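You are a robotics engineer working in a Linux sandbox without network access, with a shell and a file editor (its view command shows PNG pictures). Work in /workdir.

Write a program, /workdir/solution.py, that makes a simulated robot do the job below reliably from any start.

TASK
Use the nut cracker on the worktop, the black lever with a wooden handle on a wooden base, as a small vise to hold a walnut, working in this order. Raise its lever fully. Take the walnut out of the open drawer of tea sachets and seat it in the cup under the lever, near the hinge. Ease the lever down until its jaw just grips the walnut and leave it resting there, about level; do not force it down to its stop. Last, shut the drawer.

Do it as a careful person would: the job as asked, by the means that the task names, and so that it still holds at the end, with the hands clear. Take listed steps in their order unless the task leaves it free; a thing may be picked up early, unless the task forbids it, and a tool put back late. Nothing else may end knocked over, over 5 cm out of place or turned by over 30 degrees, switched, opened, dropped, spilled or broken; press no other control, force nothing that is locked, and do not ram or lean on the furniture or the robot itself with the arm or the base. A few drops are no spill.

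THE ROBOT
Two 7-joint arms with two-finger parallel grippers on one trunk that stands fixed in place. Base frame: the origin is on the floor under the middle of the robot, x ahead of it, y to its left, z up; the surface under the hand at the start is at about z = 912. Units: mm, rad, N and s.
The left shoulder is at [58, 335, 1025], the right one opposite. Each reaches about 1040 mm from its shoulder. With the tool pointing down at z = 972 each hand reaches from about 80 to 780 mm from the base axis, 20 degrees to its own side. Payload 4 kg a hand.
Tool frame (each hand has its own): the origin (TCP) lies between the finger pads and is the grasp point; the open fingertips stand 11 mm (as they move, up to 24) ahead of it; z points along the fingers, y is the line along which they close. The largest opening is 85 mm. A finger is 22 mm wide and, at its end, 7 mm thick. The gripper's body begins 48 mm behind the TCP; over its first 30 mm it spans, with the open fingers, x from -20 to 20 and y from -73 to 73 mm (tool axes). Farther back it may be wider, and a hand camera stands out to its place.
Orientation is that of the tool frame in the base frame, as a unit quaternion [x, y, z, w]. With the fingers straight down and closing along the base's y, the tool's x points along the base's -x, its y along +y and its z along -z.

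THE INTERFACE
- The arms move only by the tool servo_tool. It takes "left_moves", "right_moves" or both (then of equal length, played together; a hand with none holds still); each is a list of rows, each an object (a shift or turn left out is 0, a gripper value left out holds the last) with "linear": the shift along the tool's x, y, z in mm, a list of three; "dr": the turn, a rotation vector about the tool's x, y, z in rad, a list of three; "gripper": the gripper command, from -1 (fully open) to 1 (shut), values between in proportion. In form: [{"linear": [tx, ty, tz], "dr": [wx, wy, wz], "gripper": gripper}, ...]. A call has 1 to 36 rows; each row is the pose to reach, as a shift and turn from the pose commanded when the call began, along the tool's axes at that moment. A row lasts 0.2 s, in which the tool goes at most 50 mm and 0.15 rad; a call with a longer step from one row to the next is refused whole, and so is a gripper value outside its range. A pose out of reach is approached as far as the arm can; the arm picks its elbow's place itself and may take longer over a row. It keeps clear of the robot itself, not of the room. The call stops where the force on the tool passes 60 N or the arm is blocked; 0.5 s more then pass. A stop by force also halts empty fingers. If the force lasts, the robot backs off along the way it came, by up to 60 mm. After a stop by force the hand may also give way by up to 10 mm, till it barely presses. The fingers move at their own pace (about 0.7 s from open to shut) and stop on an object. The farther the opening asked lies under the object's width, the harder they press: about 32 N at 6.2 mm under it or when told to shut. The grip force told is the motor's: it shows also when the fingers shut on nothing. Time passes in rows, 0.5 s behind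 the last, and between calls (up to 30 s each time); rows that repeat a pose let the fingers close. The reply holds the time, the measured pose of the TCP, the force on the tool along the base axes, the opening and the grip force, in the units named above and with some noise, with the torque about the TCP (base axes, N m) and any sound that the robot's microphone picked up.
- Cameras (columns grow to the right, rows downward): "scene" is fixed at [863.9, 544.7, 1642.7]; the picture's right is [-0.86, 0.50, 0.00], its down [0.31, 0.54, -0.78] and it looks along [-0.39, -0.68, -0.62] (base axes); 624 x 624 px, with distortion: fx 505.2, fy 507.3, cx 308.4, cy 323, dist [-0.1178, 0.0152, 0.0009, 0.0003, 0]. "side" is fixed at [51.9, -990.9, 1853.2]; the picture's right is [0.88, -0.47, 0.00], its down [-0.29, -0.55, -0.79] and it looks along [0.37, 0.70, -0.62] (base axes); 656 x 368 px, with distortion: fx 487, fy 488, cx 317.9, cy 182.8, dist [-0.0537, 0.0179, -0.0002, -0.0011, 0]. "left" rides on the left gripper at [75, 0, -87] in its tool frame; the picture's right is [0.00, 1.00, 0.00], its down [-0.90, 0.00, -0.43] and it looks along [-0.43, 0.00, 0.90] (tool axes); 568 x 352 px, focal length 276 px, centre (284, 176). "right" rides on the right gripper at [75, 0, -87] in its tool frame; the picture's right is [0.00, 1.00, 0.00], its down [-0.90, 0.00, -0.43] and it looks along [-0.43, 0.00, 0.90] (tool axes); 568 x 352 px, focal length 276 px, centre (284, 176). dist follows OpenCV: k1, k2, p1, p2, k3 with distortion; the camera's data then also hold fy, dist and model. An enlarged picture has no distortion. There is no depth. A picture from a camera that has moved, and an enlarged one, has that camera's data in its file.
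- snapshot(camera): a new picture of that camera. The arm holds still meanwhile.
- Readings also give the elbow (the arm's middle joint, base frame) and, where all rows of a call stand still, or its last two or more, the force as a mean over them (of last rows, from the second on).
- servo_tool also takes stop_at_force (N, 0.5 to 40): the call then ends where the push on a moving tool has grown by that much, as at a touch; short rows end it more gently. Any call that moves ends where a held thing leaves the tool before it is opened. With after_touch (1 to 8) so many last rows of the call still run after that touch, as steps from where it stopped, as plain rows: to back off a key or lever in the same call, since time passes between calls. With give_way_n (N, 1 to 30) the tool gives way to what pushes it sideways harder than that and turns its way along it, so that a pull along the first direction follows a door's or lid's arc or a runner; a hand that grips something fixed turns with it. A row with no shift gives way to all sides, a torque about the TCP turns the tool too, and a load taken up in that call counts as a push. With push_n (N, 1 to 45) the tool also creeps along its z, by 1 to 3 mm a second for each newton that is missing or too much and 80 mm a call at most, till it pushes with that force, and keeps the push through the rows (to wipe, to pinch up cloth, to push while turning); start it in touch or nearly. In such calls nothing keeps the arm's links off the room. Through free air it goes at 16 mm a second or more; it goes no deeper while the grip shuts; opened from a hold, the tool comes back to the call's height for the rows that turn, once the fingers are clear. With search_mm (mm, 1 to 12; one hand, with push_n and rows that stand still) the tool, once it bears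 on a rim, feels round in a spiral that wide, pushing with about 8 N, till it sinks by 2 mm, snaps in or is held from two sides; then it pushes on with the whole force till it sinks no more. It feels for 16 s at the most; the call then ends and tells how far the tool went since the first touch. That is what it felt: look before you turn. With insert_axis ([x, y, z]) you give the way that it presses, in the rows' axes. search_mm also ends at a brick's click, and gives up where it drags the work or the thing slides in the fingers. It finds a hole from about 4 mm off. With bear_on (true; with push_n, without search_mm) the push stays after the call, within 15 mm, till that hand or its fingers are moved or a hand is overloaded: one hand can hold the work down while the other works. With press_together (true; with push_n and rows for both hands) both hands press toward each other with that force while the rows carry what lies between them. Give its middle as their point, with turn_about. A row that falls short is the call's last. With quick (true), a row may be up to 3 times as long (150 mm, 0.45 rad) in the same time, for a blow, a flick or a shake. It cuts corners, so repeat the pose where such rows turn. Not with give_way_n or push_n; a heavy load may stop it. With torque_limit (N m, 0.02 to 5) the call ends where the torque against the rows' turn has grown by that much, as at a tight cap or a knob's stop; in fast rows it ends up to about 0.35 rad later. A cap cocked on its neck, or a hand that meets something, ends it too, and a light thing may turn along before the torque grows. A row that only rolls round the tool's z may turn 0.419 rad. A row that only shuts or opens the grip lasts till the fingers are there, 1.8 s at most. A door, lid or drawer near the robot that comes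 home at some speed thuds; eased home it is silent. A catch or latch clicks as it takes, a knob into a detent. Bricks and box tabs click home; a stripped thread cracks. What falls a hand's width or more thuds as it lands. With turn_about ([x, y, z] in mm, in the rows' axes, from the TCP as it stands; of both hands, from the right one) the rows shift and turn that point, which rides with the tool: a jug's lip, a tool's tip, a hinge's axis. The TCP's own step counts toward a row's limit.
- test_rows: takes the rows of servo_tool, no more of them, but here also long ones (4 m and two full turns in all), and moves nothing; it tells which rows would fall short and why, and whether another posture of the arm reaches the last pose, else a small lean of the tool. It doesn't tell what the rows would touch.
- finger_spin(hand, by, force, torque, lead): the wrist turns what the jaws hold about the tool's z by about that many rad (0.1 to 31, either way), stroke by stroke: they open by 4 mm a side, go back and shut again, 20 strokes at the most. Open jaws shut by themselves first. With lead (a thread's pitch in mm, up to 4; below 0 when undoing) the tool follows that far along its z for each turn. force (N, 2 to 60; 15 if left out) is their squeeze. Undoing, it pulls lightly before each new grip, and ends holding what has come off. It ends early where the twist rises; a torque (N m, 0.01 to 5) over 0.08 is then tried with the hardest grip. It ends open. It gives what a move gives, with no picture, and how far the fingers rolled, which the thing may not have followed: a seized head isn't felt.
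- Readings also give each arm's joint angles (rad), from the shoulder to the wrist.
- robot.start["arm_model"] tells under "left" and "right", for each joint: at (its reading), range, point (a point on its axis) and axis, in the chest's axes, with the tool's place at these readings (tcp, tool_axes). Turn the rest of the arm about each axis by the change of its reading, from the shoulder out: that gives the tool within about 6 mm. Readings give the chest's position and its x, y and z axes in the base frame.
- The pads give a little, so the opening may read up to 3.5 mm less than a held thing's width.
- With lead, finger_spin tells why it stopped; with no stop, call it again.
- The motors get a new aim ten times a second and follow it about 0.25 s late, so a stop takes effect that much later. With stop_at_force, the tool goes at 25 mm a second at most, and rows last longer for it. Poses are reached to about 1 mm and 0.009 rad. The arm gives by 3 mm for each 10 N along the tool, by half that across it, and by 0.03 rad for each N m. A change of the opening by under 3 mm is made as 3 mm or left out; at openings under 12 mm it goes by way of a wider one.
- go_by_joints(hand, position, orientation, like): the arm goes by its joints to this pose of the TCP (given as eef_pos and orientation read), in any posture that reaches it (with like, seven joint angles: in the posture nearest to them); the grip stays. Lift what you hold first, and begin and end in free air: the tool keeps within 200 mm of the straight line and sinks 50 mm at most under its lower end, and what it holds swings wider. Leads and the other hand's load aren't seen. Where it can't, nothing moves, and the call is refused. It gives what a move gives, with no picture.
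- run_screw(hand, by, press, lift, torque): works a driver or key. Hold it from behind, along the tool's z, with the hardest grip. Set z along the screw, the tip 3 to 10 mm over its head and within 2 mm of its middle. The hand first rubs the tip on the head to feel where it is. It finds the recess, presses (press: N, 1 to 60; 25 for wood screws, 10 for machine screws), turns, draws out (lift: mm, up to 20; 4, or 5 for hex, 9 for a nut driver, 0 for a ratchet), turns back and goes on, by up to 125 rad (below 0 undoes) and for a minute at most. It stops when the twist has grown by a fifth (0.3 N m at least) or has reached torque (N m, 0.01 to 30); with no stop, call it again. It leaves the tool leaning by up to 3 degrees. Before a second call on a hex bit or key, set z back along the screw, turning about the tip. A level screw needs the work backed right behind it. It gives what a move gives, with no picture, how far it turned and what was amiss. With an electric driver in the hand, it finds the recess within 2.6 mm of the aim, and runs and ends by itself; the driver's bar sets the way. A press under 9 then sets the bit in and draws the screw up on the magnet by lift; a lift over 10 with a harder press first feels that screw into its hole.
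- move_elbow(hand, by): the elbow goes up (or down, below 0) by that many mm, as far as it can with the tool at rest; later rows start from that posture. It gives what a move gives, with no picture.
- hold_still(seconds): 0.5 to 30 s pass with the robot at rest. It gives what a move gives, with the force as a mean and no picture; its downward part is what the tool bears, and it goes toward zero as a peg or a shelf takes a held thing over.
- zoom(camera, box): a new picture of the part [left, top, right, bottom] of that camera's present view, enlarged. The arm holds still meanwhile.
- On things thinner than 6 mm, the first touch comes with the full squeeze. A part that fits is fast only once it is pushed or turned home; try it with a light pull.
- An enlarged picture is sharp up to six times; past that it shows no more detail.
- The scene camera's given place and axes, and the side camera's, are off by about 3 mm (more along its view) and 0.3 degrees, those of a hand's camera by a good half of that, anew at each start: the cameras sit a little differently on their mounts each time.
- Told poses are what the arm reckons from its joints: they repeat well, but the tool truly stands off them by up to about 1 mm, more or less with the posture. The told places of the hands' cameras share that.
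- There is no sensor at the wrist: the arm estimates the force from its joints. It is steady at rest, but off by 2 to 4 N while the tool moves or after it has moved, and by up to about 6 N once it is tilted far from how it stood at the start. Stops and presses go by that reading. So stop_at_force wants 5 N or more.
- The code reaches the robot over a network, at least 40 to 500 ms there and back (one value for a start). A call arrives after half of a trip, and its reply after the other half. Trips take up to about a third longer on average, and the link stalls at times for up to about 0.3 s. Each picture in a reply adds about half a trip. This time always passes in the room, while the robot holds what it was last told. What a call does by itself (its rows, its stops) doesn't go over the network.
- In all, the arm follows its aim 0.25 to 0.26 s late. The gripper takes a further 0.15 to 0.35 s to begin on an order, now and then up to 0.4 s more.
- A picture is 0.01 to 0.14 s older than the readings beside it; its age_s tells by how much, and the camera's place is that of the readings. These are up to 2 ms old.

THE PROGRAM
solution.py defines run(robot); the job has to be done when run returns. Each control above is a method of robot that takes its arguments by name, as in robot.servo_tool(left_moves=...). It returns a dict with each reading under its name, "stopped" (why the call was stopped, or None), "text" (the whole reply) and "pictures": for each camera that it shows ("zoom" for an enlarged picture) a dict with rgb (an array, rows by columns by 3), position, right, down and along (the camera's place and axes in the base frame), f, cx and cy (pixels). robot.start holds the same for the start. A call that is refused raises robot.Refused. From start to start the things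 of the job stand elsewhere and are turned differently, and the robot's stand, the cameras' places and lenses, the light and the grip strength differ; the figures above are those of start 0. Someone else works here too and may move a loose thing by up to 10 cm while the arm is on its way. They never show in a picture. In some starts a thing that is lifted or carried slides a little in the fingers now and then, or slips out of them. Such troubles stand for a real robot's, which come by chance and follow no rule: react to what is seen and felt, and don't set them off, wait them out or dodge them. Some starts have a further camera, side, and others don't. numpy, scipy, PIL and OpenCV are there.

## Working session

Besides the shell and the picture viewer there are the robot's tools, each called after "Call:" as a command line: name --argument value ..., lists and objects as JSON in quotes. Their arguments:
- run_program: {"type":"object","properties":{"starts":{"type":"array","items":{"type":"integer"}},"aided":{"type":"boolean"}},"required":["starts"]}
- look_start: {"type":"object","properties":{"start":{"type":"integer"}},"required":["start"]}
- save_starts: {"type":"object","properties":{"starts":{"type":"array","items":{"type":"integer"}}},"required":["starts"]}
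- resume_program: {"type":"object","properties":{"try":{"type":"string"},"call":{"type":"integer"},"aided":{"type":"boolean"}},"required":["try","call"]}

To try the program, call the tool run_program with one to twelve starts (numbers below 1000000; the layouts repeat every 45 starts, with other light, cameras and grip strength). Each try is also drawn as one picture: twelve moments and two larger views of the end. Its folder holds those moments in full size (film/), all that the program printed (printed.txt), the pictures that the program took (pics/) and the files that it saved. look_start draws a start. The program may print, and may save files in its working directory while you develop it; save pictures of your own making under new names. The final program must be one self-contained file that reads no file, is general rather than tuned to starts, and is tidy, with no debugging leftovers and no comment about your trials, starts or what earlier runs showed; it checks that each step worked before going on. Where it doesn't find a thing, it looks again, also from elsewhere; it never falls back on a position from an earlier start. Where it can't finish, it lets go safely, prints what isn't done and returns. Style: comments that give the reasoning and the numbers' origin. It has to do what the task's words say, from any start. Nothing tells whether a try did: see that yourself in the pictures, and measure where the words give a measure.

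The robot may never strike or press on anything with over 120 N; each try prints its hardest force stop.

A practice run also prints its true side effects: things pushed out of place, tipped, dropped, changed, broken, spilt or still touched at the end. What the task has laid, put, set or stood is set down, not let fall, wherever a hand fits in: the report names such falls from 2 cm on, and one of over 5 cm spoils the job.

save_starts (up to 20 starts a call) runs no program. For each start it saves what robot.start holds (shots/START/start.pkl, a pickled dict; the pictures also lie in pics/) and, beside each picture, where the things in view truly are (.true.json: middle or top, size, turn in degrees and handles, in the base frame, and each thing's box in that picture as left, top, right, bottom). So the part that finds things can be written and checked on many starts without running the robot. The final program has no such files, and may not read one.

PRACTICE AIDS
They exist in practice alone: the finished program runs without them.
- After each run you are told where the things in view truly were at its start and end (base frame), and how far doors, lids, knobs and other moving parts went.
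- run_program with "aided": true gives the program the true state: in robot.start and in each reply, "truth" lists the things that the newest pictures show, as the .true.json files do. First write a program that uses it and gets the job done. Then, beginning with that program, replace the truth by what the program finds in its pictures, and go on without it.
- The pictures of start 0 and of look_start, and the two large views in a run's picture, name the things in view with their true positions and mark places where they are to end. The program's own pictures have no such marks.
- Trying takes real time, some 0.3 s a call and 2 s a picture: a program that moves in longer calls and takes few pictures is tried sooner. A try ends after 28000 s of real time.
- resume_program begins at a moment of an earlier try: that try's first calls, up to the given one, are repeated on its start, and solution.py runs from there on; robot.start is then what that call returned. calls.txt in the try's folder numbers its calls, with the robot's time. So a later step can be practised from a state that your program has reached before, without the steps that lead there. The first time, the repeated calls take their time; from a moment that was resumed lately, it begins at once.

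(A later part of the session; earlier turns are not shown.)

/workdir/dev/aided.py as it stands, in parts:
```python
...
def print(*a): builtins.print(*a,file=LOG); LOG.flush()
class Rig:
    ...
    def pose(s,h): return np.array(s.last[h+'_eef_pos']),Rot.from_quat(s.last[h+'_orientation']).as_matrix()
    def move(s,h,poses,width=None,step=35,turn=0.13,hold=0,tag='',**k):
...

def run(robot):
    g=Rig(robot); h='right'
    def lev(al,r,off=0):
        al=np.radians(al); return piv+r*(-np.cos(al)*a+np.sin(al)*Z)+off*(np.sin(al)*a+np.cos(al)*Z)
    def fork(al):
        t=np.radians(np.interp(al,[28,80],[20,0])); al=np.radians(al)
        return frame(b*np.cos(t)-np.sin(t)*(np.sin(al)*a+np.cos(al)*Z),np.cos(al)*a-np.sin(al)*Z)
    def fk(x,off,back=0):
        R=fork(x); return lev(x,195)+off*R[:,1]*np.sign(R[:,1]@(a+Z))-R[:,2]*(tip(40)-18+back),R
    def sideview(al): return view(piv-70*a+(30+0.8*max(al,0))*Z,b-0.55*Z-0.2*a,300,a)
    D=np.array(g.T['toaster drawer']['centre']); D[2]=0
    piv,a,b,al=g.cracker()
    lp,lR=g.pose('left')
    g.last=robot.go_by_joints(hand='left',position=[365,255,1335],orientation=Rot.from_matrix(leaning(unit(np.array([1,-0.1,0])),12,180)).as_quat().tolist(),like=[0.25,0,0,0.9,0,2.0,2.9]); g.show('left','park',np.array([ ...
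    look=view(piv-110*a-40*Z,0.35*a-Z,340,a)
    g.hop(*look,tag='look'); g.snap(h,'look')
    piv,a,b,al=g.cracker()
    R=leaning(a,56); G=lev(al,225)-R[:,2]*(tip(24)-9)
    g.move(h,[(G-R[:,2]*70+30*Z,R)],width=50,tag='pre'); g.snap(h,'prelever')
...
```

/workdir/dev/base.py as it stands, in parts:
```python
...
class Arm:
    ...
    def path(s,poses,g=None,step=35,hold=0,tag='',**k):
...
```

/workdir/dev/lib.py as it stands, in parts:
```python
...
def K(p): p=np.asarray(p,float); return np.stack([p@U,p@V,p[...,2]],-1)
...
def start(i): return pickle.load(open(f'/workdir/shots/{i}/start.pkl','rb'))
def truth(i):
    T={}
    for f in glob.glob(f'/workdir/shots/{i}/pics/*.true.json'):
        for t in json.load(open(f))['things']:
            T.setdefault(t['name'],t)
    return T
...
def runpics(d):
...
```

View /workdir/start0/pics/000_scene.png

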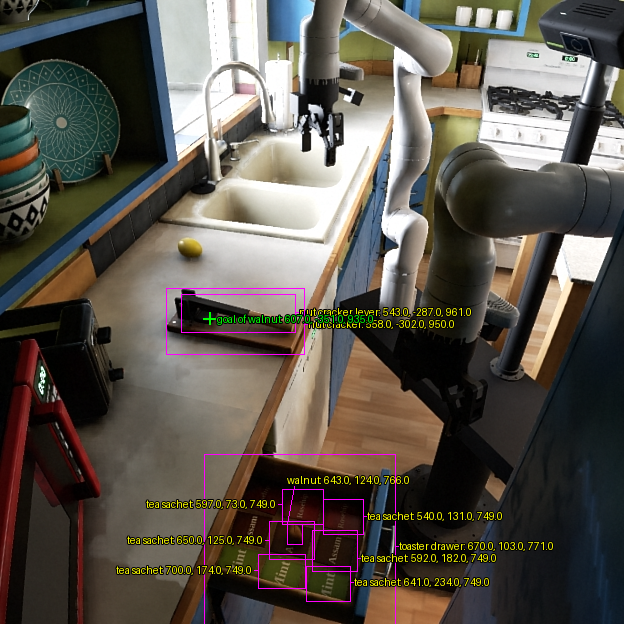

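```bash
cd /workdir; cut -c1-190 runs/008_start86/out.txt; cat runs/008_start86/printed.txt | head -20; head -20 runs/008_start86/calls.txt | cut -c1-200
```

```text
park     t5 p[78 439 1335] e0.5 F[-1.7 -0.6 -2.4] w85.2/0.0 q[0.4 0.0 0.1 0.9 0.0 2.0 3.0] el[-191 282 1446]  
Jlook    t18 p[508 114 1141] e0.2 F[1.5 3.3 -1.0] w85.2/0.1 q[0.6 0.0 -0.1 1.8 0.8 1.3 -1.7] el[282 -189 1446]  
  snap look piv [722.0, 113.8, 975.0] -6.0 wal [433.5, 675.3, 766.0] 0 dr 250.0
pre      t20 p[428 114 1029] e0.5 F[2.8 2.8 0.2] w50.4/0.0 q[1.0 0.3 -0.2 2.1 1.0 1.4 -2.5] el[261 -80 1430]  
  snap prelever piv [722.0, 113.8, 975.0] -6.0 wal [433.5, 675.3, 766.0] 0 dr 250.0
at       t23 p[486 114 958] e1.4 F[-0.1 3.0 -1.1] w50.4/0.0 q[0.9 0.4 -0.1 2.3 1.2 1.1 -2.6] el[270 -26 1411]  
grip     t25 p[486 113 958] e0.5 F[1.3 2.8 -1.4] w24.0/22.4 q[0.9 0.4 -0.1 2.3 1.2 1.1 -2.6] el[270 -26 1412]  
lift     t28 p[521 114 1102] e1.3 F[-3.7 0.7 -3.3] w24.0/22.2 q[0.4 0.1 0.1 1.7 0.3 1.3 -1.2] el[291 -169 1445]  
grip     t29 p[522 114 1101] e0.9 F[-0.6 2.0 -1.7] w50.4/0.1 q[0.4 0.1 0.1 1.7 0.3 1.3 -1.2] el[291 -169 1445]  
off      t31 p[496 14 1143] e0.8 F[0.4 3.6 -1.4] w50.4/0.0 q[0.4 -0.2 0.1 1.8 0.3 1.4 -1.1] el[248 -266 1438]  
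Jside    t38 p[655 -54 1120] e0.6 F[-1.7 2.5 -1.1] w50.4/0.1 q[-1.2 0.1 0.0 2.0 -1.1 1.4 0.7] el[330 -218 1441]  
grip     t39 p[655 -54 1120] e0.3 F[-1.8 2.7 -1.0] w85.2/0.1 q[-1.2 0.1 0.0 2.0 -1.1 1.4 0.7] el[330 -218 1441]  
  snap side29 piv [721.2, 114.6, 975.0] 30.4 wal [433.5, 675.3, 766.0] 0 dr 250.0
prefork  t41 p[565 45 1095] e1.0 F[-1.2 -1.8 1.5] w40.0/0.0 q[-1.0 0.4 -0.1 2.1 -1.1 1.5 0.3] el[414 -233 1420]  
fork     t43 p[554 110 1074] e0.5 F[-0.7 0.6 -0.2] w40.0/0.1 q[-0.9 0.4 -0.2 2.2 -1.3 1.4 0.4] el[425 -213 1418]  
up       t46 p[663 110 1161] e1.1 F[-3.7 2.8 -1.7] w40.0/0.6 q[-0.9 0.5 -0.2 1.9 -1.5 1.5 -0.4] el[468 -222 1398]  
up2      t49 p[698 111 1169] e1.3 F[-5.8 2.4 0.5] w40.4/2.1 q[-0.9 0.5 -0.1 1.9 -1.5 1.5 -0.6] el[478 -222 1393]  
off      t51 p[688 39 1167] e1.4 F[-0.0 -0.1 2.7] w40.0/0.1 q[-1.0 0.5 -0.1 1.9 -1.4 1.7 -0.6] el[470 -248 1394]  
Jside    t55 p[654 -53 1162] e0.2 F[-0.4 2.1 -0.6] w40.0/0.0 q[-1.2 0.1 0.0 1.9 -1.1 1.4 0.6] el[308 -209 1444]  
grip     t57 p[654 -53 1161] e0.3 F[-0.4 1.2 -0.5] w85.2/0.0 q[-1.2 0.1 0.0 1.9 -1.1 1.4 0.6] el[308 -209 1444]  
  snap side80 piv [723.4, 115.3, 975.0] 80.0 wal [433.5, 675.3, 766.0] 0 dr 250.0
Jvia     t62 p[463 55 1106] e0.6 F[0.8 0.6 -1.0] w85.2/0.1 q[0.3 -0.4 0.0 2.1 0.2 0.9 -0.3] el[204 -329 1416]  
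Jdrawer  t66 p[347 570 989] e0.5 F[-0.0 0.4 -0.4] w85.2/0.0 q[0.7 0.8 -0.0 0.9 0.2 1.0 -0.3] el[299 121 1306]  
grip     t67 p[347 570 989] e0.3 F[0.1 0.4 -0.4] w85.2/0.1 q[0.7 0.8 -0.0 0.9 0.2 1.0 -0.3] el[299 121 1306]  
  snap drawer piv [723.4, 115.3, 975.0] 80.0 wal [433.5, 675.3, 766.0] 0 dr 250.0
  snap drawerz piv [723.4, 115.3, 975.0] 80.0 wal [433.5, 675.3, 766.0] 0 dr 250.0
grasp (30, 60, 0, 8, 12, np.float64(3.0)) [ 0.8  1.3  0.   1.1  2.   0.5 -2.3]
pre      t70 p[387 596 863] e2.0 F[-1.7 1.0 -1.8] w50.4/0.0 q[1.3 1.1 0.9 1.5 0.2 -0.1 -1.1] el[103 153 1195]  
  snap prewal piv [723.4, 115.3, 975.0] 80.0 wal [433.5, 675.3, 766.0] 0 dr 250.0
near     t72 p[409 630 805] e2.5 F[-2.5 -0.6 -0.4] w50.4/0.0 q[1.2 1.3 0.9 1.3 0.1 -0.1 -1.1] el[122 186 1134]  
  snap nearwal piv [723.4, 115.3, 975.0] 80.0 wal [433.5, 675.3, 766.0] 0 dr 250.0
at       t74 p[426 664 777] e0.7 F[-2.3 0.4 0.9] w50.4/0.1 q[1.1 1.4 0.8 1.1 0.1 -0.0 -1.1] el[153 205 1099]  
grip     t76 p[426 664 777] e0.3 F[-2.5 0.2 1.0] w32.4/31.8 q[1.1 1.4 0.8 1.1 0.1 -0.0 -1.1] el[153 205 1099]  
  snap held piv [723.4, 115.3, 975.0] 80.0 wal [432.7, 676.0, 767.0] 0 dr 250.0
inhand [-1.9 -0.5 17. ]
out      t80 p[369 623 964] e1.8 F[-0.1 0.4 0.2] w32.4/31.6 q[1.2 1.0 0.8 1.3 0.2 0.1 -0.9] el[128 128 1256]  
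  snap out piv [723.4, 115.3, 975.0] 80.0 wal [374.8, 635.0, 954.0] 0 dr 250.0
carry    t89 p[585 116 991] e1.3 F[1.4 2.0 -3.4] w32.4/31.5 q[1.5 0.7 1.3 2.3 0.9 0.4 -2.0] el[92 17 1341]  
  snap precup piv [723.4, 115.3, 975.0] 80.0 wal [598.9, 116.7, 981.0] 0 dr 250.0
inhand [-2.1 -1.1 17.1]
over     t92 p[666 114 983] e0.9 F[-0.1 1.4 -1.8] w32.4/32.0 q[1.3 0.8 1.4 2.2 1.0 0.1 -2.0] el[134 86 1308]  
  snap over piv [723.4, 115.3, 975.0] 80.0 wal [678.8, 114.6, 973.0] 0 dr 250.0
d0       t93 p[664 114 970] e0.5 F[1.6 3.0 -0.9] w32.4/31.4 q[1.3 0.9 1.4 2.2 0.9 0.1 -2.0] el[134 97 1298]  
down     t96 p[665 114 964] e4.6 F[0.2 2.6 -0.6] w32.4/31.4 q[1.3 0.9 1.4 2.2 0.9 0.0 -2.0] el[131 106 1286] stopped in row 9 (right hand): the force on the tool changed by as much as was as
  snap down piv [723.4, 115.3, 975.0] 80.0 wal [678.8, 114.6, 955.0] 0 dr 250.0
grip     t98 p[665 114 964] e0.1 F[0.1 1.9 -1.9] w36.8/0.1 q[1.3 0.9 1.4 2.2 0.9 0.0 -2.0] el[131 106 1286]  
grip     t100 p[665 114 964] e0.0 F[0.1 1.8 -2.1] w45.6/0.1 q[1.3 0.9 1.4 2.2 0.9 0.0 -2.0] el[131 105 1287]  
off      t102 p[613 115 1019] e0.6 F[1.3 0.6 -0.7] w45.6/0.0 q[1.5 0.6 1.4 2.2 0.9 0.4 -1.9] el[117 6 1361]  
  snap placed piv [723.4, 115.3, 975.0] 80.0 wal [678.1, 112.4, 951.0] 0 dr 250.0
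off      t104 p[553 -15 1079] e0.6 F[1.8 4.5 -2.3] w60.8/0.0 q[2.4 0.5 2.2 2.5 1.0 0.6 -1.7] el[77 -186 1396]  
Jside    t115 p[656 -53 1162] e0.2 F[-1.1 0.8 -0.8] w60.8/0.1 q[-1.2 0.1 0.0 1.9 -1.1 1.4 0.6] el[311 -211 1444]  
grip     t117 p[657 -53 1161] e0.2 F[-1.1 0.9 -1.1] w85.2/0.1 q[-1.2 0.1 0.0 1.9 -1.1 1.4 0.6] el[311 -211 1444]  
  snap side80b piv [723.4, 115.3, 975.0] 80.0 wal [678.1, 112.4, 951.0] 0 dr 250.0
prefork  t120 p[690 41 1167] e0.4 F[-3.0 0.5 1.0] w40.0/0.1 q[-1.0 0.5 -0.0 1.9 -1.4 1.7 -0.6] el[472 -241 1393]  
fork     t122 p[689 111 1167] e0.9 F[-1.9 -1.8 -1.3] w40.0/0.1 q[-0.9 0.5 -0.1 1.9 -1.5 1.5 -0.6] el[474 -214 1395]  
down     t126 p[548 107 1062] e1.1 F[-1.9 -1.5 -0.2] w40.0/0.0 q[-0.8 0.4 -0.1 2.2 -1.3 1.4 0.5] el[426 -204 1417]  
off      t127 p[564 45 1089] e0.4 F[-2.9 1.3 -0.3] w40.0/0.1 q[-1.0 0.3 -0.0 2.1 -1.1 1.5 0.4] el[410 -220 1422]  
Jside    t129 p[657 -53 1120] e0.8 F[-1.1 1.2 -1.3] w40.0/0.0 q[-1.1 0.1 0.0 2.0 -1.1 1.4 0.7] el[332 -218 1441]  
grip     t131 p[657 -53 1119] e0.5 F[-0.8 1.1 -1.3] w84.8/0.0 q[-1.1 0.1 0.0 2.0 -1.1 1.4 0.7] el[333 -218 1441]  
  snap side28 piv [723.4, 115.3, 975.0] 28.1 wal [678.1, 112.4, 951.0] 0 dr 250.0
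Jbeside  t138 p[544 16 1138] e0.4 F[0.3 2.0 -1.5] w84.8/0.1 q[0.2 -0.2 -0.0 1.9 0.5 1.2 -1.2] el[240 -260 1438]  
prepush  t139 p[544 116 1137] e1.1 F[0.5 2.2 -2.4] w0.0/25.6 q[0.3 0.0 -0.1 1.7 0.5 1.3 -1.3] el[289 -178 1445]  
  snap prepush piv [723.4, 115.3, 975.0] 28.1 wal [678.1, 112.4, 951.0] 0 dr 250.0
push     t142 p[505 114 1044] e1.2 F[1.1 1.1 -1.8] w0.0/30.2 q[0.4 0.1 -0.2 1.9 0.6 1.1 -1.6] el[293 -166 1444]  
ease     t147 p[501 116 1011] e9.1 F[0.1 1.4 1.6] w0.0/30.4 q[0.4 0.1 -0.2 2.0 0.6 1.0 -1.7] el[299 -149 1443] stopped in row 22 (right hand): the force on the tool changed by as much as was
  snap pushing piv [723.4, 115.3, 975.0] -0.6 wal [678.1, 112.4, 951.0] 0 dr 250.0
off      t149 p[500 15 1090] e1.6 F[-1.6 0.6 -2.5] w60.8/0.1 q[0.3 -0.2 -0.1 2.0 0.5 1.2 -1.4] el[240 -272 1436]  
Jside    t157 p[656 -52 1097] e0.3 F[-2.5 1.7 -2.0] w60.8/0.1 q[-1.1 0.2 0.0 2.1 -1.1 1.3 0.8] el[347 -223 1438]  
grip     t159 p[656 -52 1097] e0.1 F[-2.5 1.6 -2.0] w85.2/0.0 q[-1.1 0.2 0.0 2.1 -1.1 1.3 0.8] el[347 -223 1438]  
  snap side0 piv [723.4, 115.3, 975.0] -0.4 wal [678.1, 112.4, 951.0] 0 dr 250.0
Jvia     t164 p[463 55 1105] e0.6 F[0.8 -0.6 -1.8] w85.2/0.1 q[0.3 -0.4 0.0 2.1 0.2 0.9 -0.3] el[205 -328 1416]  
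Jdview   t168 p[247 512 979] e0.7 F[0.7 0.1 -1.3] w85.2/0.0 q[1.2 0.8 0.0 1.4 1.1 0.9 -1.6] el[171 80 1328]  
grip     t169 p[247 512 979] e0.3 F[0.7 0.3 -1.3] w85.2/0.0 q[1.2 0.8 0.0 1.4 1.1 0.9 -1.6] el[171 81 1329]  
  snap dview piv [723.4, 115.3, 975.0] -0.4 wal [678.1, 112.4, 951.0] 0 dr 250.0
Jabove   t179 p[149 497 945] e0.2 F[0.1 2.0 -2.0] w85.2/0.1 q[1.2 1.0 -0.0 0.8 0.6 1.4 1.5] el[136 129 1259]  
predr    t181 p[149 496 815] e0.7 F[-0.2 1.3 -2.1] w0.0/29.0 q[1.2 1.1 -0.0 0.9 0.7 1.1 1.4] el[122 154 1209]  
touch    t184 p[202 497 814] e1.9 F[-4.4 1.6 -2.4] w0.0/28.9 q[1.1 1.1 0.0 1.0 0.7 1.0 1.4] el[151 156 1229]  
shut     t189 p[411 495 810] e1.3 F[-1.2 1.8 -1.4] w0.0/28.7 q[1.1 1.0 0.3 1.4 1.0 0.6 1.1] el[177 158 1237]  
home0    t191 p[434 494 811] e1.3 F[-1.2 1.5 -0.9] w0.0/28.9 q[1.1 1.0 0.3 1.4 1.0 0.6 1.1] el[186 160 1238]  ['heard: thud']
home     t196 p[442 494 811] e11.4 F[-2.6 0.1 -0.6] w0.0/28.9 q[1.0 1.0 0.3 1.4 1.0 0.6 1.1] el[192 161 1239] stopped in row 20 (right hand): the force on the tool changed by as much as was 
  snap home piv [723.4, 115.3, 975.0] -0.4 wal [678.1, 112.4, 951.0] 0 dr -0.0
off      t199 p[281 494 990] e1.3 F[0.8 3.0 -3.1] w85.2/0.0 q[1.2 0.8 0.2 1.2 0.8 1.1 1.4] el[157 93 1311]  
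Jdview   t208 p[247 512 978] e0.5 F[-0.9 0.8 -0.5] w85.2/0.0 q[1.2 0.8 0.0 1.3 1.1 0.9 -1.6] el[175 82 1329]  
  snap shut piv [723.4, 115.3, 975.0] -0.4 wal [678.1, 112.4, 951.0] 0 dr -0.0
1 4.9 s go_by_joints
2 18.5 s go_by_joints
3 18.8 s snapshot
4 20.4 s servo_tool
5 20.6 s snapshot
6 22.8 s servo_tool
7 24.8 s servo_tool
8 27.7 s servo_tool
9 29.4 s servo_tool
10 31.3 s servo_tool
11 37.5 s go_by_joints
12 39.0 s servo_tool
13 39.2 s snapshot
14 41.2 s servo_tool
15 42.8 s servo_tool
16 45.9 s servo_tool
17 49.0 s servo_tool
18 50.7 s servo_tool
19 55.1 s go_by_joints
20 57.0 s servo_tool
```

View /workdir/runs/008_start86/film.png

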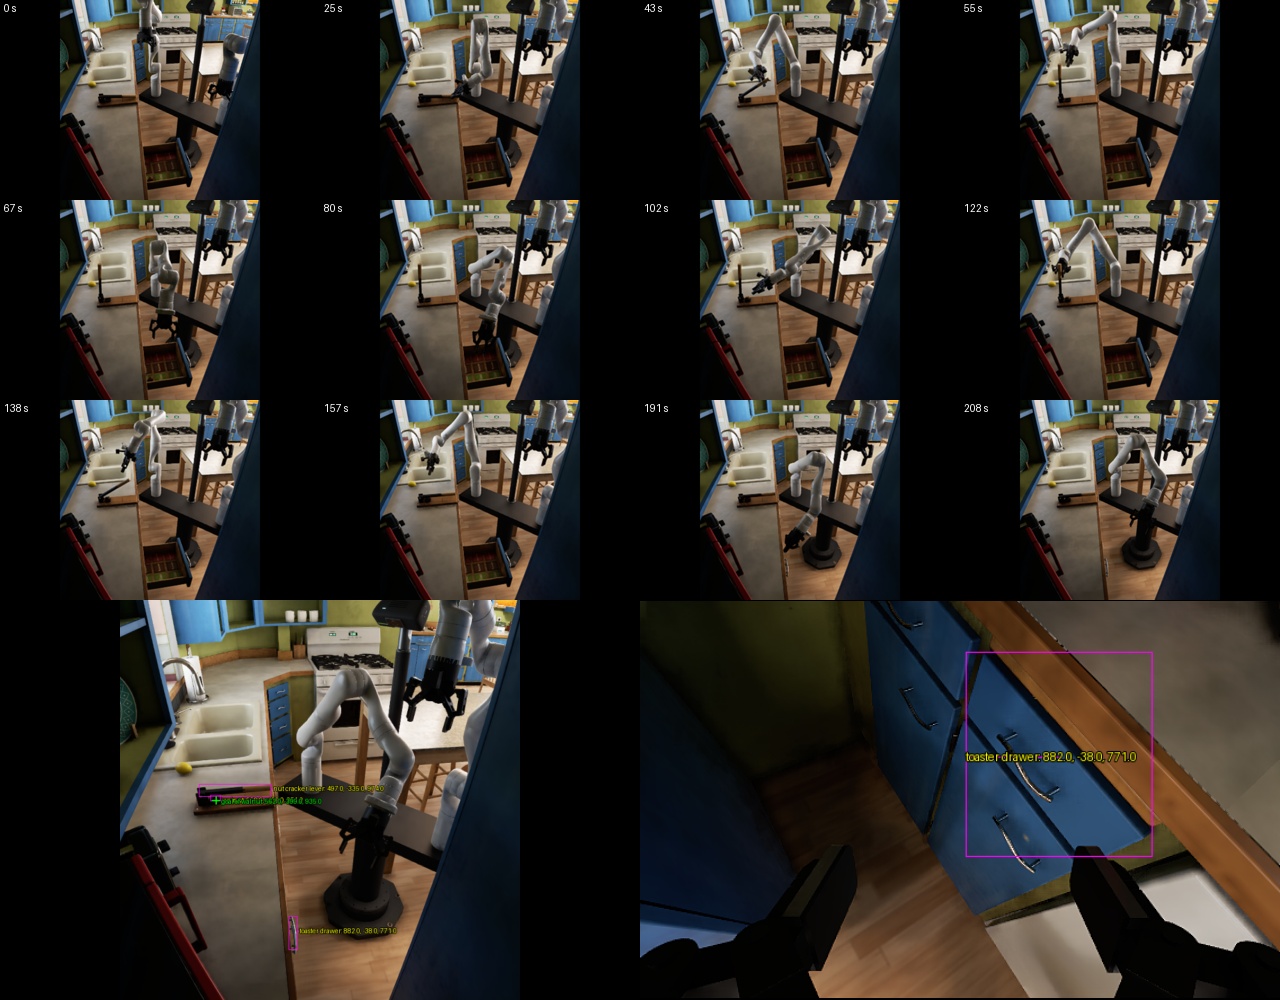

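```bash
cd /workdir; cat > dev/t4.py <<'E'
import sys; sys.path.insert(0,'dev')
from lib import *
for i in range(45):
    s=start(i);T=truth(i)
    L=T['nut cracker lever']; D=np.array(T['toaster drawer']['centre'])+43*U
    W=np.array(T['walnut']['centre']) if 'walnut' in T else np.zeros(3)
    print(i,'piv',K(L['pivot'])[:2].round(),'D',K(D)[:2].round(),'piv-D',K(L['pivot']-D)[:2].round(),'W-D',K(W-D)[:2].round(),'R',np.round(s['right_eef_pos']),'L',np.round(s['left_eef_pos']),'side' in s['pictures'],[ (n[:5],K(np.array(t.get('centre',t.get('top')))-D)[:2].round().tolist()) for n,t in T.items() if n not in('walnut','nut cracker lever','nut cracker','toaster drawer') and 'sachet' not in n])
print(json.dumps(T['walnut']),json.dumps(T['nut cracker lever']),json.dumps(T['nut cracker']),json.dumps(T['toaster drawer']))
print(s.keys())
E
python3 dev/t4.py | sed 's/  */ /g'
```

```text
0 piv [723. 181.] D [444. 547.] piv-D [ 279. -366.] W-D [-77. -4.] R [ 349. -300. 1281.] L [ 485. 227. 1130.] True [('nut c', [233.0, -366.0])]
1 piv [723. 338.] D [444. 596.] piv-D [ 279. -258.] W-D [-74. 82.] R [ 374. -336. 1129.] L [ 373. 336. 1129.] True [('nut c', [233.0, -258.0]), ('dishw', [10.0, -561.0]), ('dishw', [10.0, -626.0]), ('dishw', [10.0, -482.0]), ('dishw', [10.0, -441.0]), ('dishw', [10.0, -401.0]), ('lemon', [400.0, -528.0])]
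2 piv [722. 308.] D [444. 596.] piv-D [ 278. -288.] W-D [-83. 17.] R [ 374. -335. 1130.] L [ 374. 335. 1129.] True [('nut c', [234.0, -288.0]), ('dishw', [10.0, -561.0]), ('dishw', [10.0, -626.0]), ('dishw', [10.0, -482.0]), ('dishw', [10.0, -441.0]), ('dishw', [10.0, -401.0]), ('lemon', [400.0, -559.0])]
3 piv [792. 201.] D [444. 596.] piv-D [ 348. -395.] W-D [-32. 37.] R [ 302. -225. 1281.] L [ 373. 335. 1129.] True [('nut c', [303.0, -396.0])]
4 piv [740. 150.] D [493. 547.] piv-D [ 246. -397.] W-D [-49. 73.] R [ 345. -305. 1281.] L [ 485. 227. 1129.] True [('nut c', [202.0, -397.0])]
5 piv [795. 200.] D [444. 596.] piv-D [ 352. -396.] W-D [-51. 88.] R [ 292. -237. 1281.] L [ 374. 335. 1129.] True [('nut c', [308.0, -396.0])]
6 piv [722. 327.] D [444. 596.] piv-D [ 278. -269.] W-D [-13. 13.] R [ 320. -196. 1282.] L [ 374. 336. 1130.] True [('nut c', [233.0, -268.0])]
7 piv [772. 270.] D [493. 547.] piv-D [ 279. -276.] W-D [-73. -14.] R [ 305. -221. 1281.] L [ 485. 227. 1130.] True [('nut c', [235.0, -276.0])]
8 piv [723. 116.] D [444. 596.] piv-D [ 279. -480.] W-D [-59. 10.] R [ 338. -311. 1281.] L [ 373. 335. 1129.] True [('nut c', [233.0, -480.0])]
9 piv [852. 200.] D [444. 596.] piv-D [ 408. -396.] W-D [-52. 12.] R [ 339. -311. 1282.] L [ 373. 336. 1129.] True [('nut c', [364.0, -396.0])]
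10 piv [682. 200.] D [444. 596.] piv-D [ 238. -396.] W-D [-88. 68.] R [ 333. -174. 1281.] L [ 374. 335. 1129.] True [('nut c', [195.0, -396.0])]
11 piv [722. 252.] D [444. 596.] piv-D [ 278. -344.] W-D [-12. -4.] R [ 323. -192. 1281.] L [ 374. 335. 1129.] True [('nut c', [234.0, -344.0])]
12 piv [722. 257.] D [444. 596.] piv-D [ 278. -339.] W-D [-86. 86.] R [ 329. -183. 1281.] L [ 374. 335. 1129.] True [('nut c', [234.0, -339.0])]
13 piv [809. 201.] D [444. 596.] piv-D [ 365. -395.] W-D [-60. 16.] R [ 344. -305. 1282.] L [ 373. 336. 1130.] True [('nut c', [320.0, -396.0])]
14 piv [773. 200.] D [444. 596.] piv-D [ 329. -396.] W-D [-32. 37.] R [ 318. -200. 1282.] L [ 373. 336. 1129.] True [('nut c', [285.0, -396.0])]
15 piv [722. 120.] D [444. 596.] piv-D [ 278. -477.] W-D [-73. 5.] R [ 334. -315. 1282.] L [ 374. 335. 1130.] True [('nut c', [234.0, -477.0])]
16 piv [828. 200.] D [444. 596.] piv-D [ 384. -396.] W-D [-79. -2.] R [ 295. -234. 1281.] L [ 373. 336. 1129.] True [('nut c', [340.0, -396.0])]
17 piv [876. 200.] D [444. 596.] piv-D [ 432. -396.] W-D [-78. 10.] R [ 334. -316. 1282.] L [ 374. 336. 1130.] True [('nut c', [388.0, -396.0])]
18 piv [801. 200.] D [444. 596.] piv-D [ 357. -396.] W-D [-64. 66.] R [ 294. -234. 1282.] L [ 374. 335. 1129.] True [('nut c', [313.0, -396.0])]
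19 piv [722. 293.] D [444. 596.] piv-D [ 278. -303.] W-D [-49. -9.] R [ 374. -336. 1130.] L [ 374. 336. 1130.] True [('nut c', [234.0, -303.0]), ('dishw', [10.0, -561.0]), ('dishw', [10.0, -626.0]), ('dishw', [10.0, -482.0]), ('dishw', [10.0, -441.0]), ('dishw', [10.0, -401.0]), ('lemon', [400.0, -573.0])]
20 piv [692. 200.] D [444. 596.] piv-D [ 248. -396.] W-D [-9. 79.] R [ 298. -229. 1281.] L [ 374. 336. 1129.] True [('nut c', [204.0, -396.0])]
21 piv [771. 217.] D [493. 547.] piv-D [ 278. -330.] W-D [-75. -13.] R [ 288. -243. 1281.] L [ 485. 228. 1130.] True [('nut c', [234.0, -330.0])]
22 piv [835. 200.] D [444. 596.] piv-D [ 391. -396.] W-D [-53. 10.] R [ 351. -297. 1281.] L [ 374. 336. 1129.] True [('nut c', [347.0, -396.0])]
23 piv [722. 289.] D [444. 596.] piv-D [ 278. -307.] W-D [-80. 91.] R [ 374. -335. 1129.] L [ 374. 336. 1129.] True [('nut c', [234.0, -307.0]), ('dishw', [10.0, -561.0]), ('dishw', [10.0, -626.0]), ('dishw', [10.0, -482.0]), ('dishw', [10.0, -441.0]), ('dishw', [10.0, -401.0]), ('lemon', [401.0, -577.0])]
24 piv [865. 150.] D [493. 547.] piv-D [ 372. -397.] W-D [-92. -8.] R [ 310. -339. 1281.] L [ 485. 227. 1129.] True [('nut c', [328.0, -396.0])]
25 piv [753. 200.] D [444. 596.] piv-D [ 309. -396.] W-D [-8. 4.] R [ 306. -220. 1282.] L [ 374. 335. 1130.] True [('nut c', [265.0, -396.0])]
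26 piv [782. 199.] D [444. 596.] piv-D [ 338. -397.] W-D [-92. 71.] R [ 293. -237. 1281.] L [ 374. 335. 1129.] True [('nut c', [294.0, -396.0])]
27 piv [722. 295.] D [444. 596.] piv-D [ 278. -301.] W-D [-52. -6.] R [ 313. -209. 1281.] L [ 374. 335. 1130.] True [('nut c', [234.0, -301.0])]
28 piv [722. 342.] D [444. 596.] piv-D [ 278. -255.] W-D [-57. 14.] R [ 320. -198. 1282.] L [ 374. 336. 1130.] True [('nut c', [234.0, -255.0])]
29 piv [771. 224.] D [493. 547.] piv-D [ 278. -322.] W-D [-87. 64.] R [ 299. -228. 1282.] L [ 485. 227. 1130.] True [('nut c', [234.0, -322.0])]
30 piv [722. 148.] D [444. 596.] piv-D [ 278. -448.] W-D [-89. 13.] R [ 342. -306. 1281.] L [ 374. 335. 1130.] True [('nut c', [234.0, -448.0])]
31 piv [722. 254.] D [444. 596.] piv-D [ 278. -342.] W-D [-32. 77.] R [ 305. -221. 1281.] L [ 374. 335. 1129.] True [('nut c', [234.0, -342.0])]
32 piv [722. 295.] D [444. 596.] piv-D [ 278. -301.] W-D [-94. 16.] R [ 333. -176. 1281.] L [ 373. 336. 1129.] True [('nut c', [234.0, -301.0])]
33 piv [820. 200.] D [444. 596.] piv-D [ 376. -396.] W-D [-75. 81.] R [ 316. -204. 1282.] L [ 374. 335. 1130.] True [('nut c', [332.0, -396.0])]
34 piv [722. 153.] D [444. 596.] piv-D [ 278. -443.] W-D [-10. 55.] R [ 296. -232. 1281.] L [ 373. 336. 1129.] True [('nut c', [234.0, -443.0])]
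35 piv [772. 260.] D [493. 547.] piv-D [ 279. -286.] W-D [-85. 57.] R [ 327. -186. 1281.] L [ 485. 227. 1129.] True [('nut c', [235.0, -286.0])]
36 piv [722. 149.] D [444. 596.] piv-D [ 278. -447.] W-D [-32. 37.] R [ 344. -306. 1282.] L [ 374. 335. 1130.] True [('nut c', [234.0, -447.0])]
37 piv [827. 150.] D [493. 547.] piv-D [ 334. -397.] W-D [-49. 88.] R [ 328. -322. 1281.] L [ 485. 227. 1129.] True [('nut c', [290.0, -397.0])]
38 piv [722. 142.] D [444. 596.] piv-D [ 278. -454.] W-D [-55. 59.] R [ 311. -211. 1282.] L [ 374. 336. 1129.] True [('nut c', [234.0, -454.0])]
39 piv [722. 120.] D [444. 547.] piv-D [ 278. -427.] W-D [-92. 16.] R [ 294. -236. 1280.] L [ 485. 227. 1129.] True [('nut c', [233.0, -426.0])]
40 piv [722. 209.] D [444. 547.] piv-D [ 278. -338.] W-D [-33. 37.] R [ 290. -239. 1281.] L [ 486. 227. 1130.] True [('nut c', [234.0, -338.0])]
41 piv [722. 114.] D [444. 596.] piv-D [ 278. -482.] W-D [-10. 79.] R [ 302. -225. 1281.] L [ 374. 336. 1130.] True [('nut c', [234.0, -482.0])]
42 piv [772. 269.] D [493. 547.] piv-D [ 279. -278.] W-D [-32. 37.] R [ 309. -215. 1282.] L [ 485. 227. 1130.] True [('nut c', [235.0, -278.0])]
43 piv [722. 281.] D [444. 596.] piv-D [ 278. -315.] W-D [-90. 66.] R [ 373. -335. 1129.] L [ 374. 335. 1129.] True [('nut c', [234.0, -315.0]), ('dishw', [10.0, -561.0]), ('dishw', [10.0, -626.0]), ('dishw', [10.0, -482.0]), ('dishw', [10.0, -441.0]), ('dishw', [10.0, -401.0]), ('lemon', [400.0, -585.0])]
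44 piv [798. 200.] D [444. 596.] piv-D [ 354. -396.] W-D [-81. 81.] R [ 309. -214. 1282.] L [ 373. 335. 1129.] True [('nut c', [311.0, -396.0])]Traceback (most recent call last):
  File "/workdir/dev/t4.py", line 8, in <module>
    print(json.dumps(T['walnut']),json.dumps(T['nut cracker lever']),json.dumps(T['nut cracker']),json.dumps(T['toaster drawer']))
                                                                                ~^^^^^^^^^^^^^^^
KeyError: 'nut cracker'
```

```bash
cd /workdir; tail -12 runs/008_start86/calls.txt; python3 - <<'E'
src=open('dev/aided.py').read()
src=src[:src.index('def run(robot)')]+'''
def run(robot):
    g=Rig(robot); h='right'
    p,R=g.pose(h)
    for k in range(16):
        p=p+2*U
        g.move(h,[(p,R)],step=0.5,hold=1,tag='s%d'%k)
        r=robot.snapshot(camera='scene')
        print([t['now'] for t in r['truth'] if t['name']=='toaster drawer'],[l for l in r['text'].split('\\n') if 'heard' in l])
'''
open('solution.py','w').write(src)
E
```

```text
71 169.2 s servo_tool
72 169.5 s snapshot
73 179.3 s go_by_joints
74 181.0 s servo_tool
75 184.5 s servo_tool
76 188.6 s servo_tool
77 190.9 s servo_tool
78 195.8 s servo_tool
79 196.1 s snapshot
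80 198.6 s servo_tool
81 208.1 s go_by_joints
82 208.3 s snapshot
```

Call:
resume_program --try "008_start86" --call 76 --aided true

```text
start 86: the program ran to its end; ended at 224 s after 32 calls; force stops 0; side effects: toaster drawer is still touched; picture: runs/009_start86/film.png
truly, at the start (base frame, mm): nut cracker lever middle [496.0, -335.0, 961.0], turned to -6.0 degrees (shut -6.0, open 80.0); walnut middle [784.0, 171.0, 766.0], turned -22.0 degrees; nut cracker cup top [560.0, -399.0, 935.0], turned -135.0 degrees; toaster drawer middle [705.0, 138.0, 771.0], slid to 250.0 (shut 0.0, open 340.0); nut cracker middle [510.0, -349.0, 950.0], turned -135.0 degrees
truly, at the end (base frame, mm): nut cracker lever middle [497.0, -335.0, 974.0], turned to -0.4 degrees (shut -6.0, open 80.0); walnut middle [559.0, -400.0, 951.0], turned -74.0 degrees; nut cracker cup top [562.0, -399.0, 935.0], turned -135.0 degrees; toaster drawer middle [882.0, -38.0, 771.0], slid to -0.0 (shut 0.0, open 340.0); tea sachet middle [761.0, -19.0, 749.0], turned -132.0 degrees; tea sachet middle [812.0, 32.0, 749.0], turned -135.0 degrees; tea sachet middle [817.0, -77.0, 749.0], turned -131.0 degrees; tea sachet middle [861.0, 84.0, 749.0], turned -134.0 degrees; tea sachet middle [870.0, -25.0, 749.0], turned -132.0 degrees; tea sachet middle [920.0, 25.0, 749.0], turned -137.0 degrees; small pull-out board middle [916.0, -72.0, 858.0], slid to 0.0 (shut 0.0, open 300.0); tea sachet middle [927.0, -83.0, 749.0], turned -131.0 degrees; tea sachet middle [978.0, -33.0, 749.0], turned -132.0 degrees; browning dial middle [871.0, -209.0, 954.0], turned to 90.0 degrees (shut 0.0, open 180.0); microwave start key middle [969.0, -53.0, 963.0], slid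 to -0.0 (shut 0.0, open 2.0); microwave stop key middle [979.0, -11.0, 963.0], slid to -0.0 (shut 0.0, open 2.0)
truly, parts that move: nut cracker lever turns from -6 (shut) to 80 (open) degrees: -6 at the start, -6 to 80 on the way, -0.4 at the end; toaster drawer slides from 0 (shut) to 340 (open) mm: 250 at the start, -0 to 250 on the way, -0 at the end; dishwasher quick button slides from 0 (shut) to 2 (open) mm: -0 at the start, -0 to -0 on the way, -0 at the end; dishwasher normal button slides from 0 (shut) to 2 (open) mm: -0 at the start, -0 to -0 on the way, -0 at the end; dishwasher cancel button slides from 0 (shut) to 2 (open) mm: -0 at the start, -0 to -0 on the way, -0 at the end; dishwasher heavy button slides from 0 (shut) to 2 (open) mm: -0 at the start, -0 to -0 on the way, -0 at the end; dishwasher start button slides from 0 (shut) to 2 (open) mm: -0 at the start, -0 to -0 on the way, -0 at the end; toaster cancel button slides from 0 (shut) to 2 (open) mm: -0 at the start, -0 to -0 on the way, -0 at the end
```

```bash
cd /workdir; cut -c1-100,130-220 runs/009_start86/out.txt
```

```text
s0       t190 p[412 495 810] e1.2 F[-2.1 1.6 -1.1] w0.0/29.0 q[1.1 1.0 0.3 1.4 1.0 0.6 1.1] el[177 1
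[29.5] []
s1       t193 p[416 494 811] e1.4 F[-1.6 2.1 -2.8] w0.0/28.8 q[1.1 1.0 0.3 1.4 1.0 0.6 1.1] el[177 1
[25.6] []
s2       t195 p[417 494 810] e0.6 F[-2.0 0.8 -1.8] w0.0/28.9 q[1.1 1.0 0.3 1.4 1.0 0.6 1.1] el[181 1
[24.3] []
s3       t197 p[420 495 810] e0.3 F[-2.0 0.8 -1.5] w0.0/29.1 q[1.1 1.0 0.3 1.4 1.0 0.6 1.1] el[179 1
[22.2] []
s4       t199 p[421 495 810] e0.7 F[-1.5 0.5 -1.5] w0.0/28.9 q[1.1 1.0 0.3 1.4 1.0 0.6 1.1] el[183 1
[20.9] []
s5       t202 p[425 494 809] e1.9 F[0.6 1.7 -2.3] w0.0/28.6 q[1.1 1.0 0.3 1.4 1.0 0.6 1.1] el[184 16
[0.3] []
s6       t203 p[425 495 810] e0.8 F[-0.1 0.4 -2.6] w0.0/29.0 q[1.1 1.0 0.3 1.4 1.0 0.6 1.1] el[181 1
[0.3] []
s7       t206 p[427 495 810] e0.1 F[0.4 0.7 -2.8] w0.0/29.1 q[1.1 1.0 0.3 1.4 1.0 0.6 1.1] el[186 16
[0.3] []
s8       t208 p[429 495 810] e0.3 F[-0.1 0.8 -2.5] w0.0/29.0 q[1.1 1.0 0.3 1.4 1.0 0.6 1.1] el[184 1
[0.3] []
s9       t210 p[432 495 810] e0.4 F[0.4 0.6 -2.4] w0.0/28.4 q[1.0 1.0 0.3 1.4 1.0 0.6 1.1] el[188 16
[0.3] []
s10      t212 p[433 495 809] e0.5 F[1.1 -0.2 -1.8] w0.0/28.9 q[1.1 1.0 0.3 1.4 1.0 0.6 1.1] el[186 1
[0.3] []
s11      t214 p[435 494 811] e0.9 F[0.1 1.5 -2.0] w0.0/29.0 q[1.0 1.0 0.3 1.4 1.0 0.6 1.1] el[189 16
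[0.3] []
s12      t217 p[438 495 810] e0.4 F[-0.3 1.8 -1.3] w0.0/28.8 q[1.0 1.0 0.3 1.4 1.0 0.6 1.1] el[189 1
[0.3] []
s13      t219 p[438 495 810] e1.1 F[-0.2 1.9 -1.5] w0.0/28.6 q[1.0 1.0 0.3 1.4 1.0 0.6 1.1] el[190 1
[0.3] []
s14      t221 p[441 495 810] e0.4 F[-0.5 1.6 -1.4] w0.0/29.1 q[1.0 1.0 0.3 1.4 1.0 0.6 1.1] el[194 1
[0.2] []
s15      t223 p[442 495 810] e1.8 F[-1.8 2.7 -1.0] w0.0/28.8 q[1.0 1.0 0.3 1.4 1.0 0.6 1.1] el[192 1
[-0.0] []
```

```bash
cd /workdir; grep -n "heard" runs/009_start86/out.txt | cut -c1-20,125-
```

```text
11:s5       t202 p[4d']
```

```bash
cd /workdir; python3 - <<'E'
import sys; sys.path.insert(0,'dev')
from lib import *
from scipy.spatial.transform import Rotation
M=[]
for i in range(45):
    s=start(i); p=s['pictures']['right']; R=Rotation.from_quat(s['right_orientation']).as_matrix()
    M.append(np.r_[R.T@(np.array(p['position'])-s['right_eef_pos']),R.T@p['along'],p['f'],p['cx'],p['cy'],p['rgb'].shape[:2]])
M=np.array(M); print(M.min(0).round(2),M.max(0).round(2)); print(s.keys(), p.keys(), s['pictures']['scene'].keys())
print(json.dumps(s['arm_model']['right'])[:1500])
P=runpics('runs/008_start86'); z=P['drawerz']; print({k:v for k,v in z.items() if k not in('rgb','truth')}, z['rgb'].shape)
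E
cat dev/kin.py | head -40
```

```text
[ 7.425e+01 -8.000e-01 -8.780e+01 -4.300e-01 -0.000e+00  9.000e-01
  2.760e+02  2.840e+02  1.760e+02  3.520e+02  5.680e+02] [ 7.570e+01  8.700e-01 -8.715e+01 -4.300e-01  0.000e+00  9.000e-01
  2.760e+02  2.840e+02  1.760e+02  3.520e+02  5.680e+02]
dict_keys(['stopped', 'text', 't', 'left_eef_pos', 'left_orientation', 'left_wrist_force', 'left_wrist_torque', 'left_width', 'left_grip_force', 'left_joint angles', 'left_elbow', 'right_eef_pos', 'right_orientation', 'right_wrist_force', 'right_wrist_torque', 'right_width', 'right_grip_force', 'right_joint angles', 'right_elbow', 'chest position', 'chest axes', 'pictures', 'arm_model']) dict_keys(['position', 'right', 'down', 'along', 'f', 'cx', 'cy', 'age_s', 'rgb']) dict_keys(['position', 'right', 'down', 'along', 'f', 'cx', 'cy', 'fy', 'dist', 'model', 'age_s', 'rgb'])
{"at": [0.59184, -0.01623, 0.15865, 1.10427, 0.00192, 2.04954, 2.7091], "range": [[-3.05433, 3.05433], [-2.19911, 2.19911], [-3.05433, 3.05433], [0.03491, 2.53073], [-3.05433, 3.05433], [-2.04204, 2.04204], [-3.05433, 3.05433]], "point": [[60.0, -330.0, -128.4], [63.0, -334.5, 0.0], [63.7, -341.7, 210.4], [58.2, -337.8, 420.7], [223.2, -254.7, 517.5], [308.4, -215.3, 566.6], [308.8, -214.7, 399.1]], "axis": [[0.0, 0.0, 1.0], [-0.5579, 0.8299, 0.0], [0.0135, 0.009, -0.9999], [-0.4198, 0.9076, 0.0026], [-0.8045, -0.3708, -0.464], [-0.419, 0.908, 0.0009], [-0.0031, -0.0024, 1.0]], "slides": [false, false, false, false, false, false, false], "tcp": [309.3, -214.4, 257.1], "tool_axes": [[-1.0, 0.0002, -0.0031], [0.0002, 1.0, 0.0024], [0.0031, 0.0024, -1.0]]}
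{'position': array([ 667.3,  175.4, 1101.1]), 'right': array([ 0.5094, -0.8595,  0.043 ]), 'down': array([-0.8585, -0.511 , -0.0443]), 'along': array([ 0.06  , -0.0143, -0.9981]), 'f': 489.8, 'cx': 284.0, 'cy': 176.0, 'age_s': 0.096, 'tag': 'drawerz', 'cam': 'right', 'seen': ['nut cracker lever', 'walnut', 'nut cracker cup', 'toaster drawer', 'tea sachet', 'tea sachet', 'tea sachet', 'tea sachet', 'tea sachet', 'tea sachet', 'tea sachet', 'tea sachet', 'tea sachet', 'microwave seven key', 'microwave stop key', 'microwave four key'], 'pose': [[648.4, 157.8, 988.8], [[0.7484843363928257, 0.5104189061223511, 0.42337186780353525], [0.4683573036336929, -0.8588480456613974, 0.20741617727789516], [0.46948123956934457, 0.04304154663184198, -0.8818927321142696]]], 'width': 85.2, 'file': 'runs/008_start86/pics/035_zoom.png'} (352, 568, 3)
from lib import *
from scipy.spatial.transform import Rotation as Rot
S=start(0); CH=np.array([0,0,1024.8])
def fk(h,q,all=False):
    m=S['arm_model'][h]; R=np.eye(3); t=np.zeros(3); P=[];A=[]
    for i in range(7):
        p=np.array(m['point'][i]); a=np.array(m['axis'][i]); a=a/np.linalg.norm(a)
        P.append(R@p+t+CH);A.append(R@a)
        Ri=Rot.from_rotvec(a*(q[i]-m['at'][i])).as_matrix()
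        t=t+R@(p-Ri@p); R=R@Ri
    x=R@np.array(m['tcp'])+t+CH; O=R@np.array(m['tool_axes']).T
    return (x,O,np.array(P),np.array(A)) if all else (x,O)
def ik(h,p,R,q,it=60,pull=0.3):
    q=np.array(q,float)
    for _ in range(it):
        x,O,P,A=fk(h,q,True)
        e=np.r_[(p-x)/300,Rot.from_matrix(R@O.T).as_rotvec()]
        J=np.r_[np.cross(A,x-P).T/300,A.T]
        Ji=J.T@np.linalg.inv(J@J.T+1e-4*np.eye(6))
        g=np.zeros(7); g[:3]=np.cross(A[:3],P[3]-P[:3])[:,2]/400
        dq=Ji@e+pull*(np.eye(7)-Ji@J)@g*(_<it-8)
        q+=dq*min(1,0.3/max(1e-9,abs(dq).max()))
    return q,np.linalg.norm(e)*300
```

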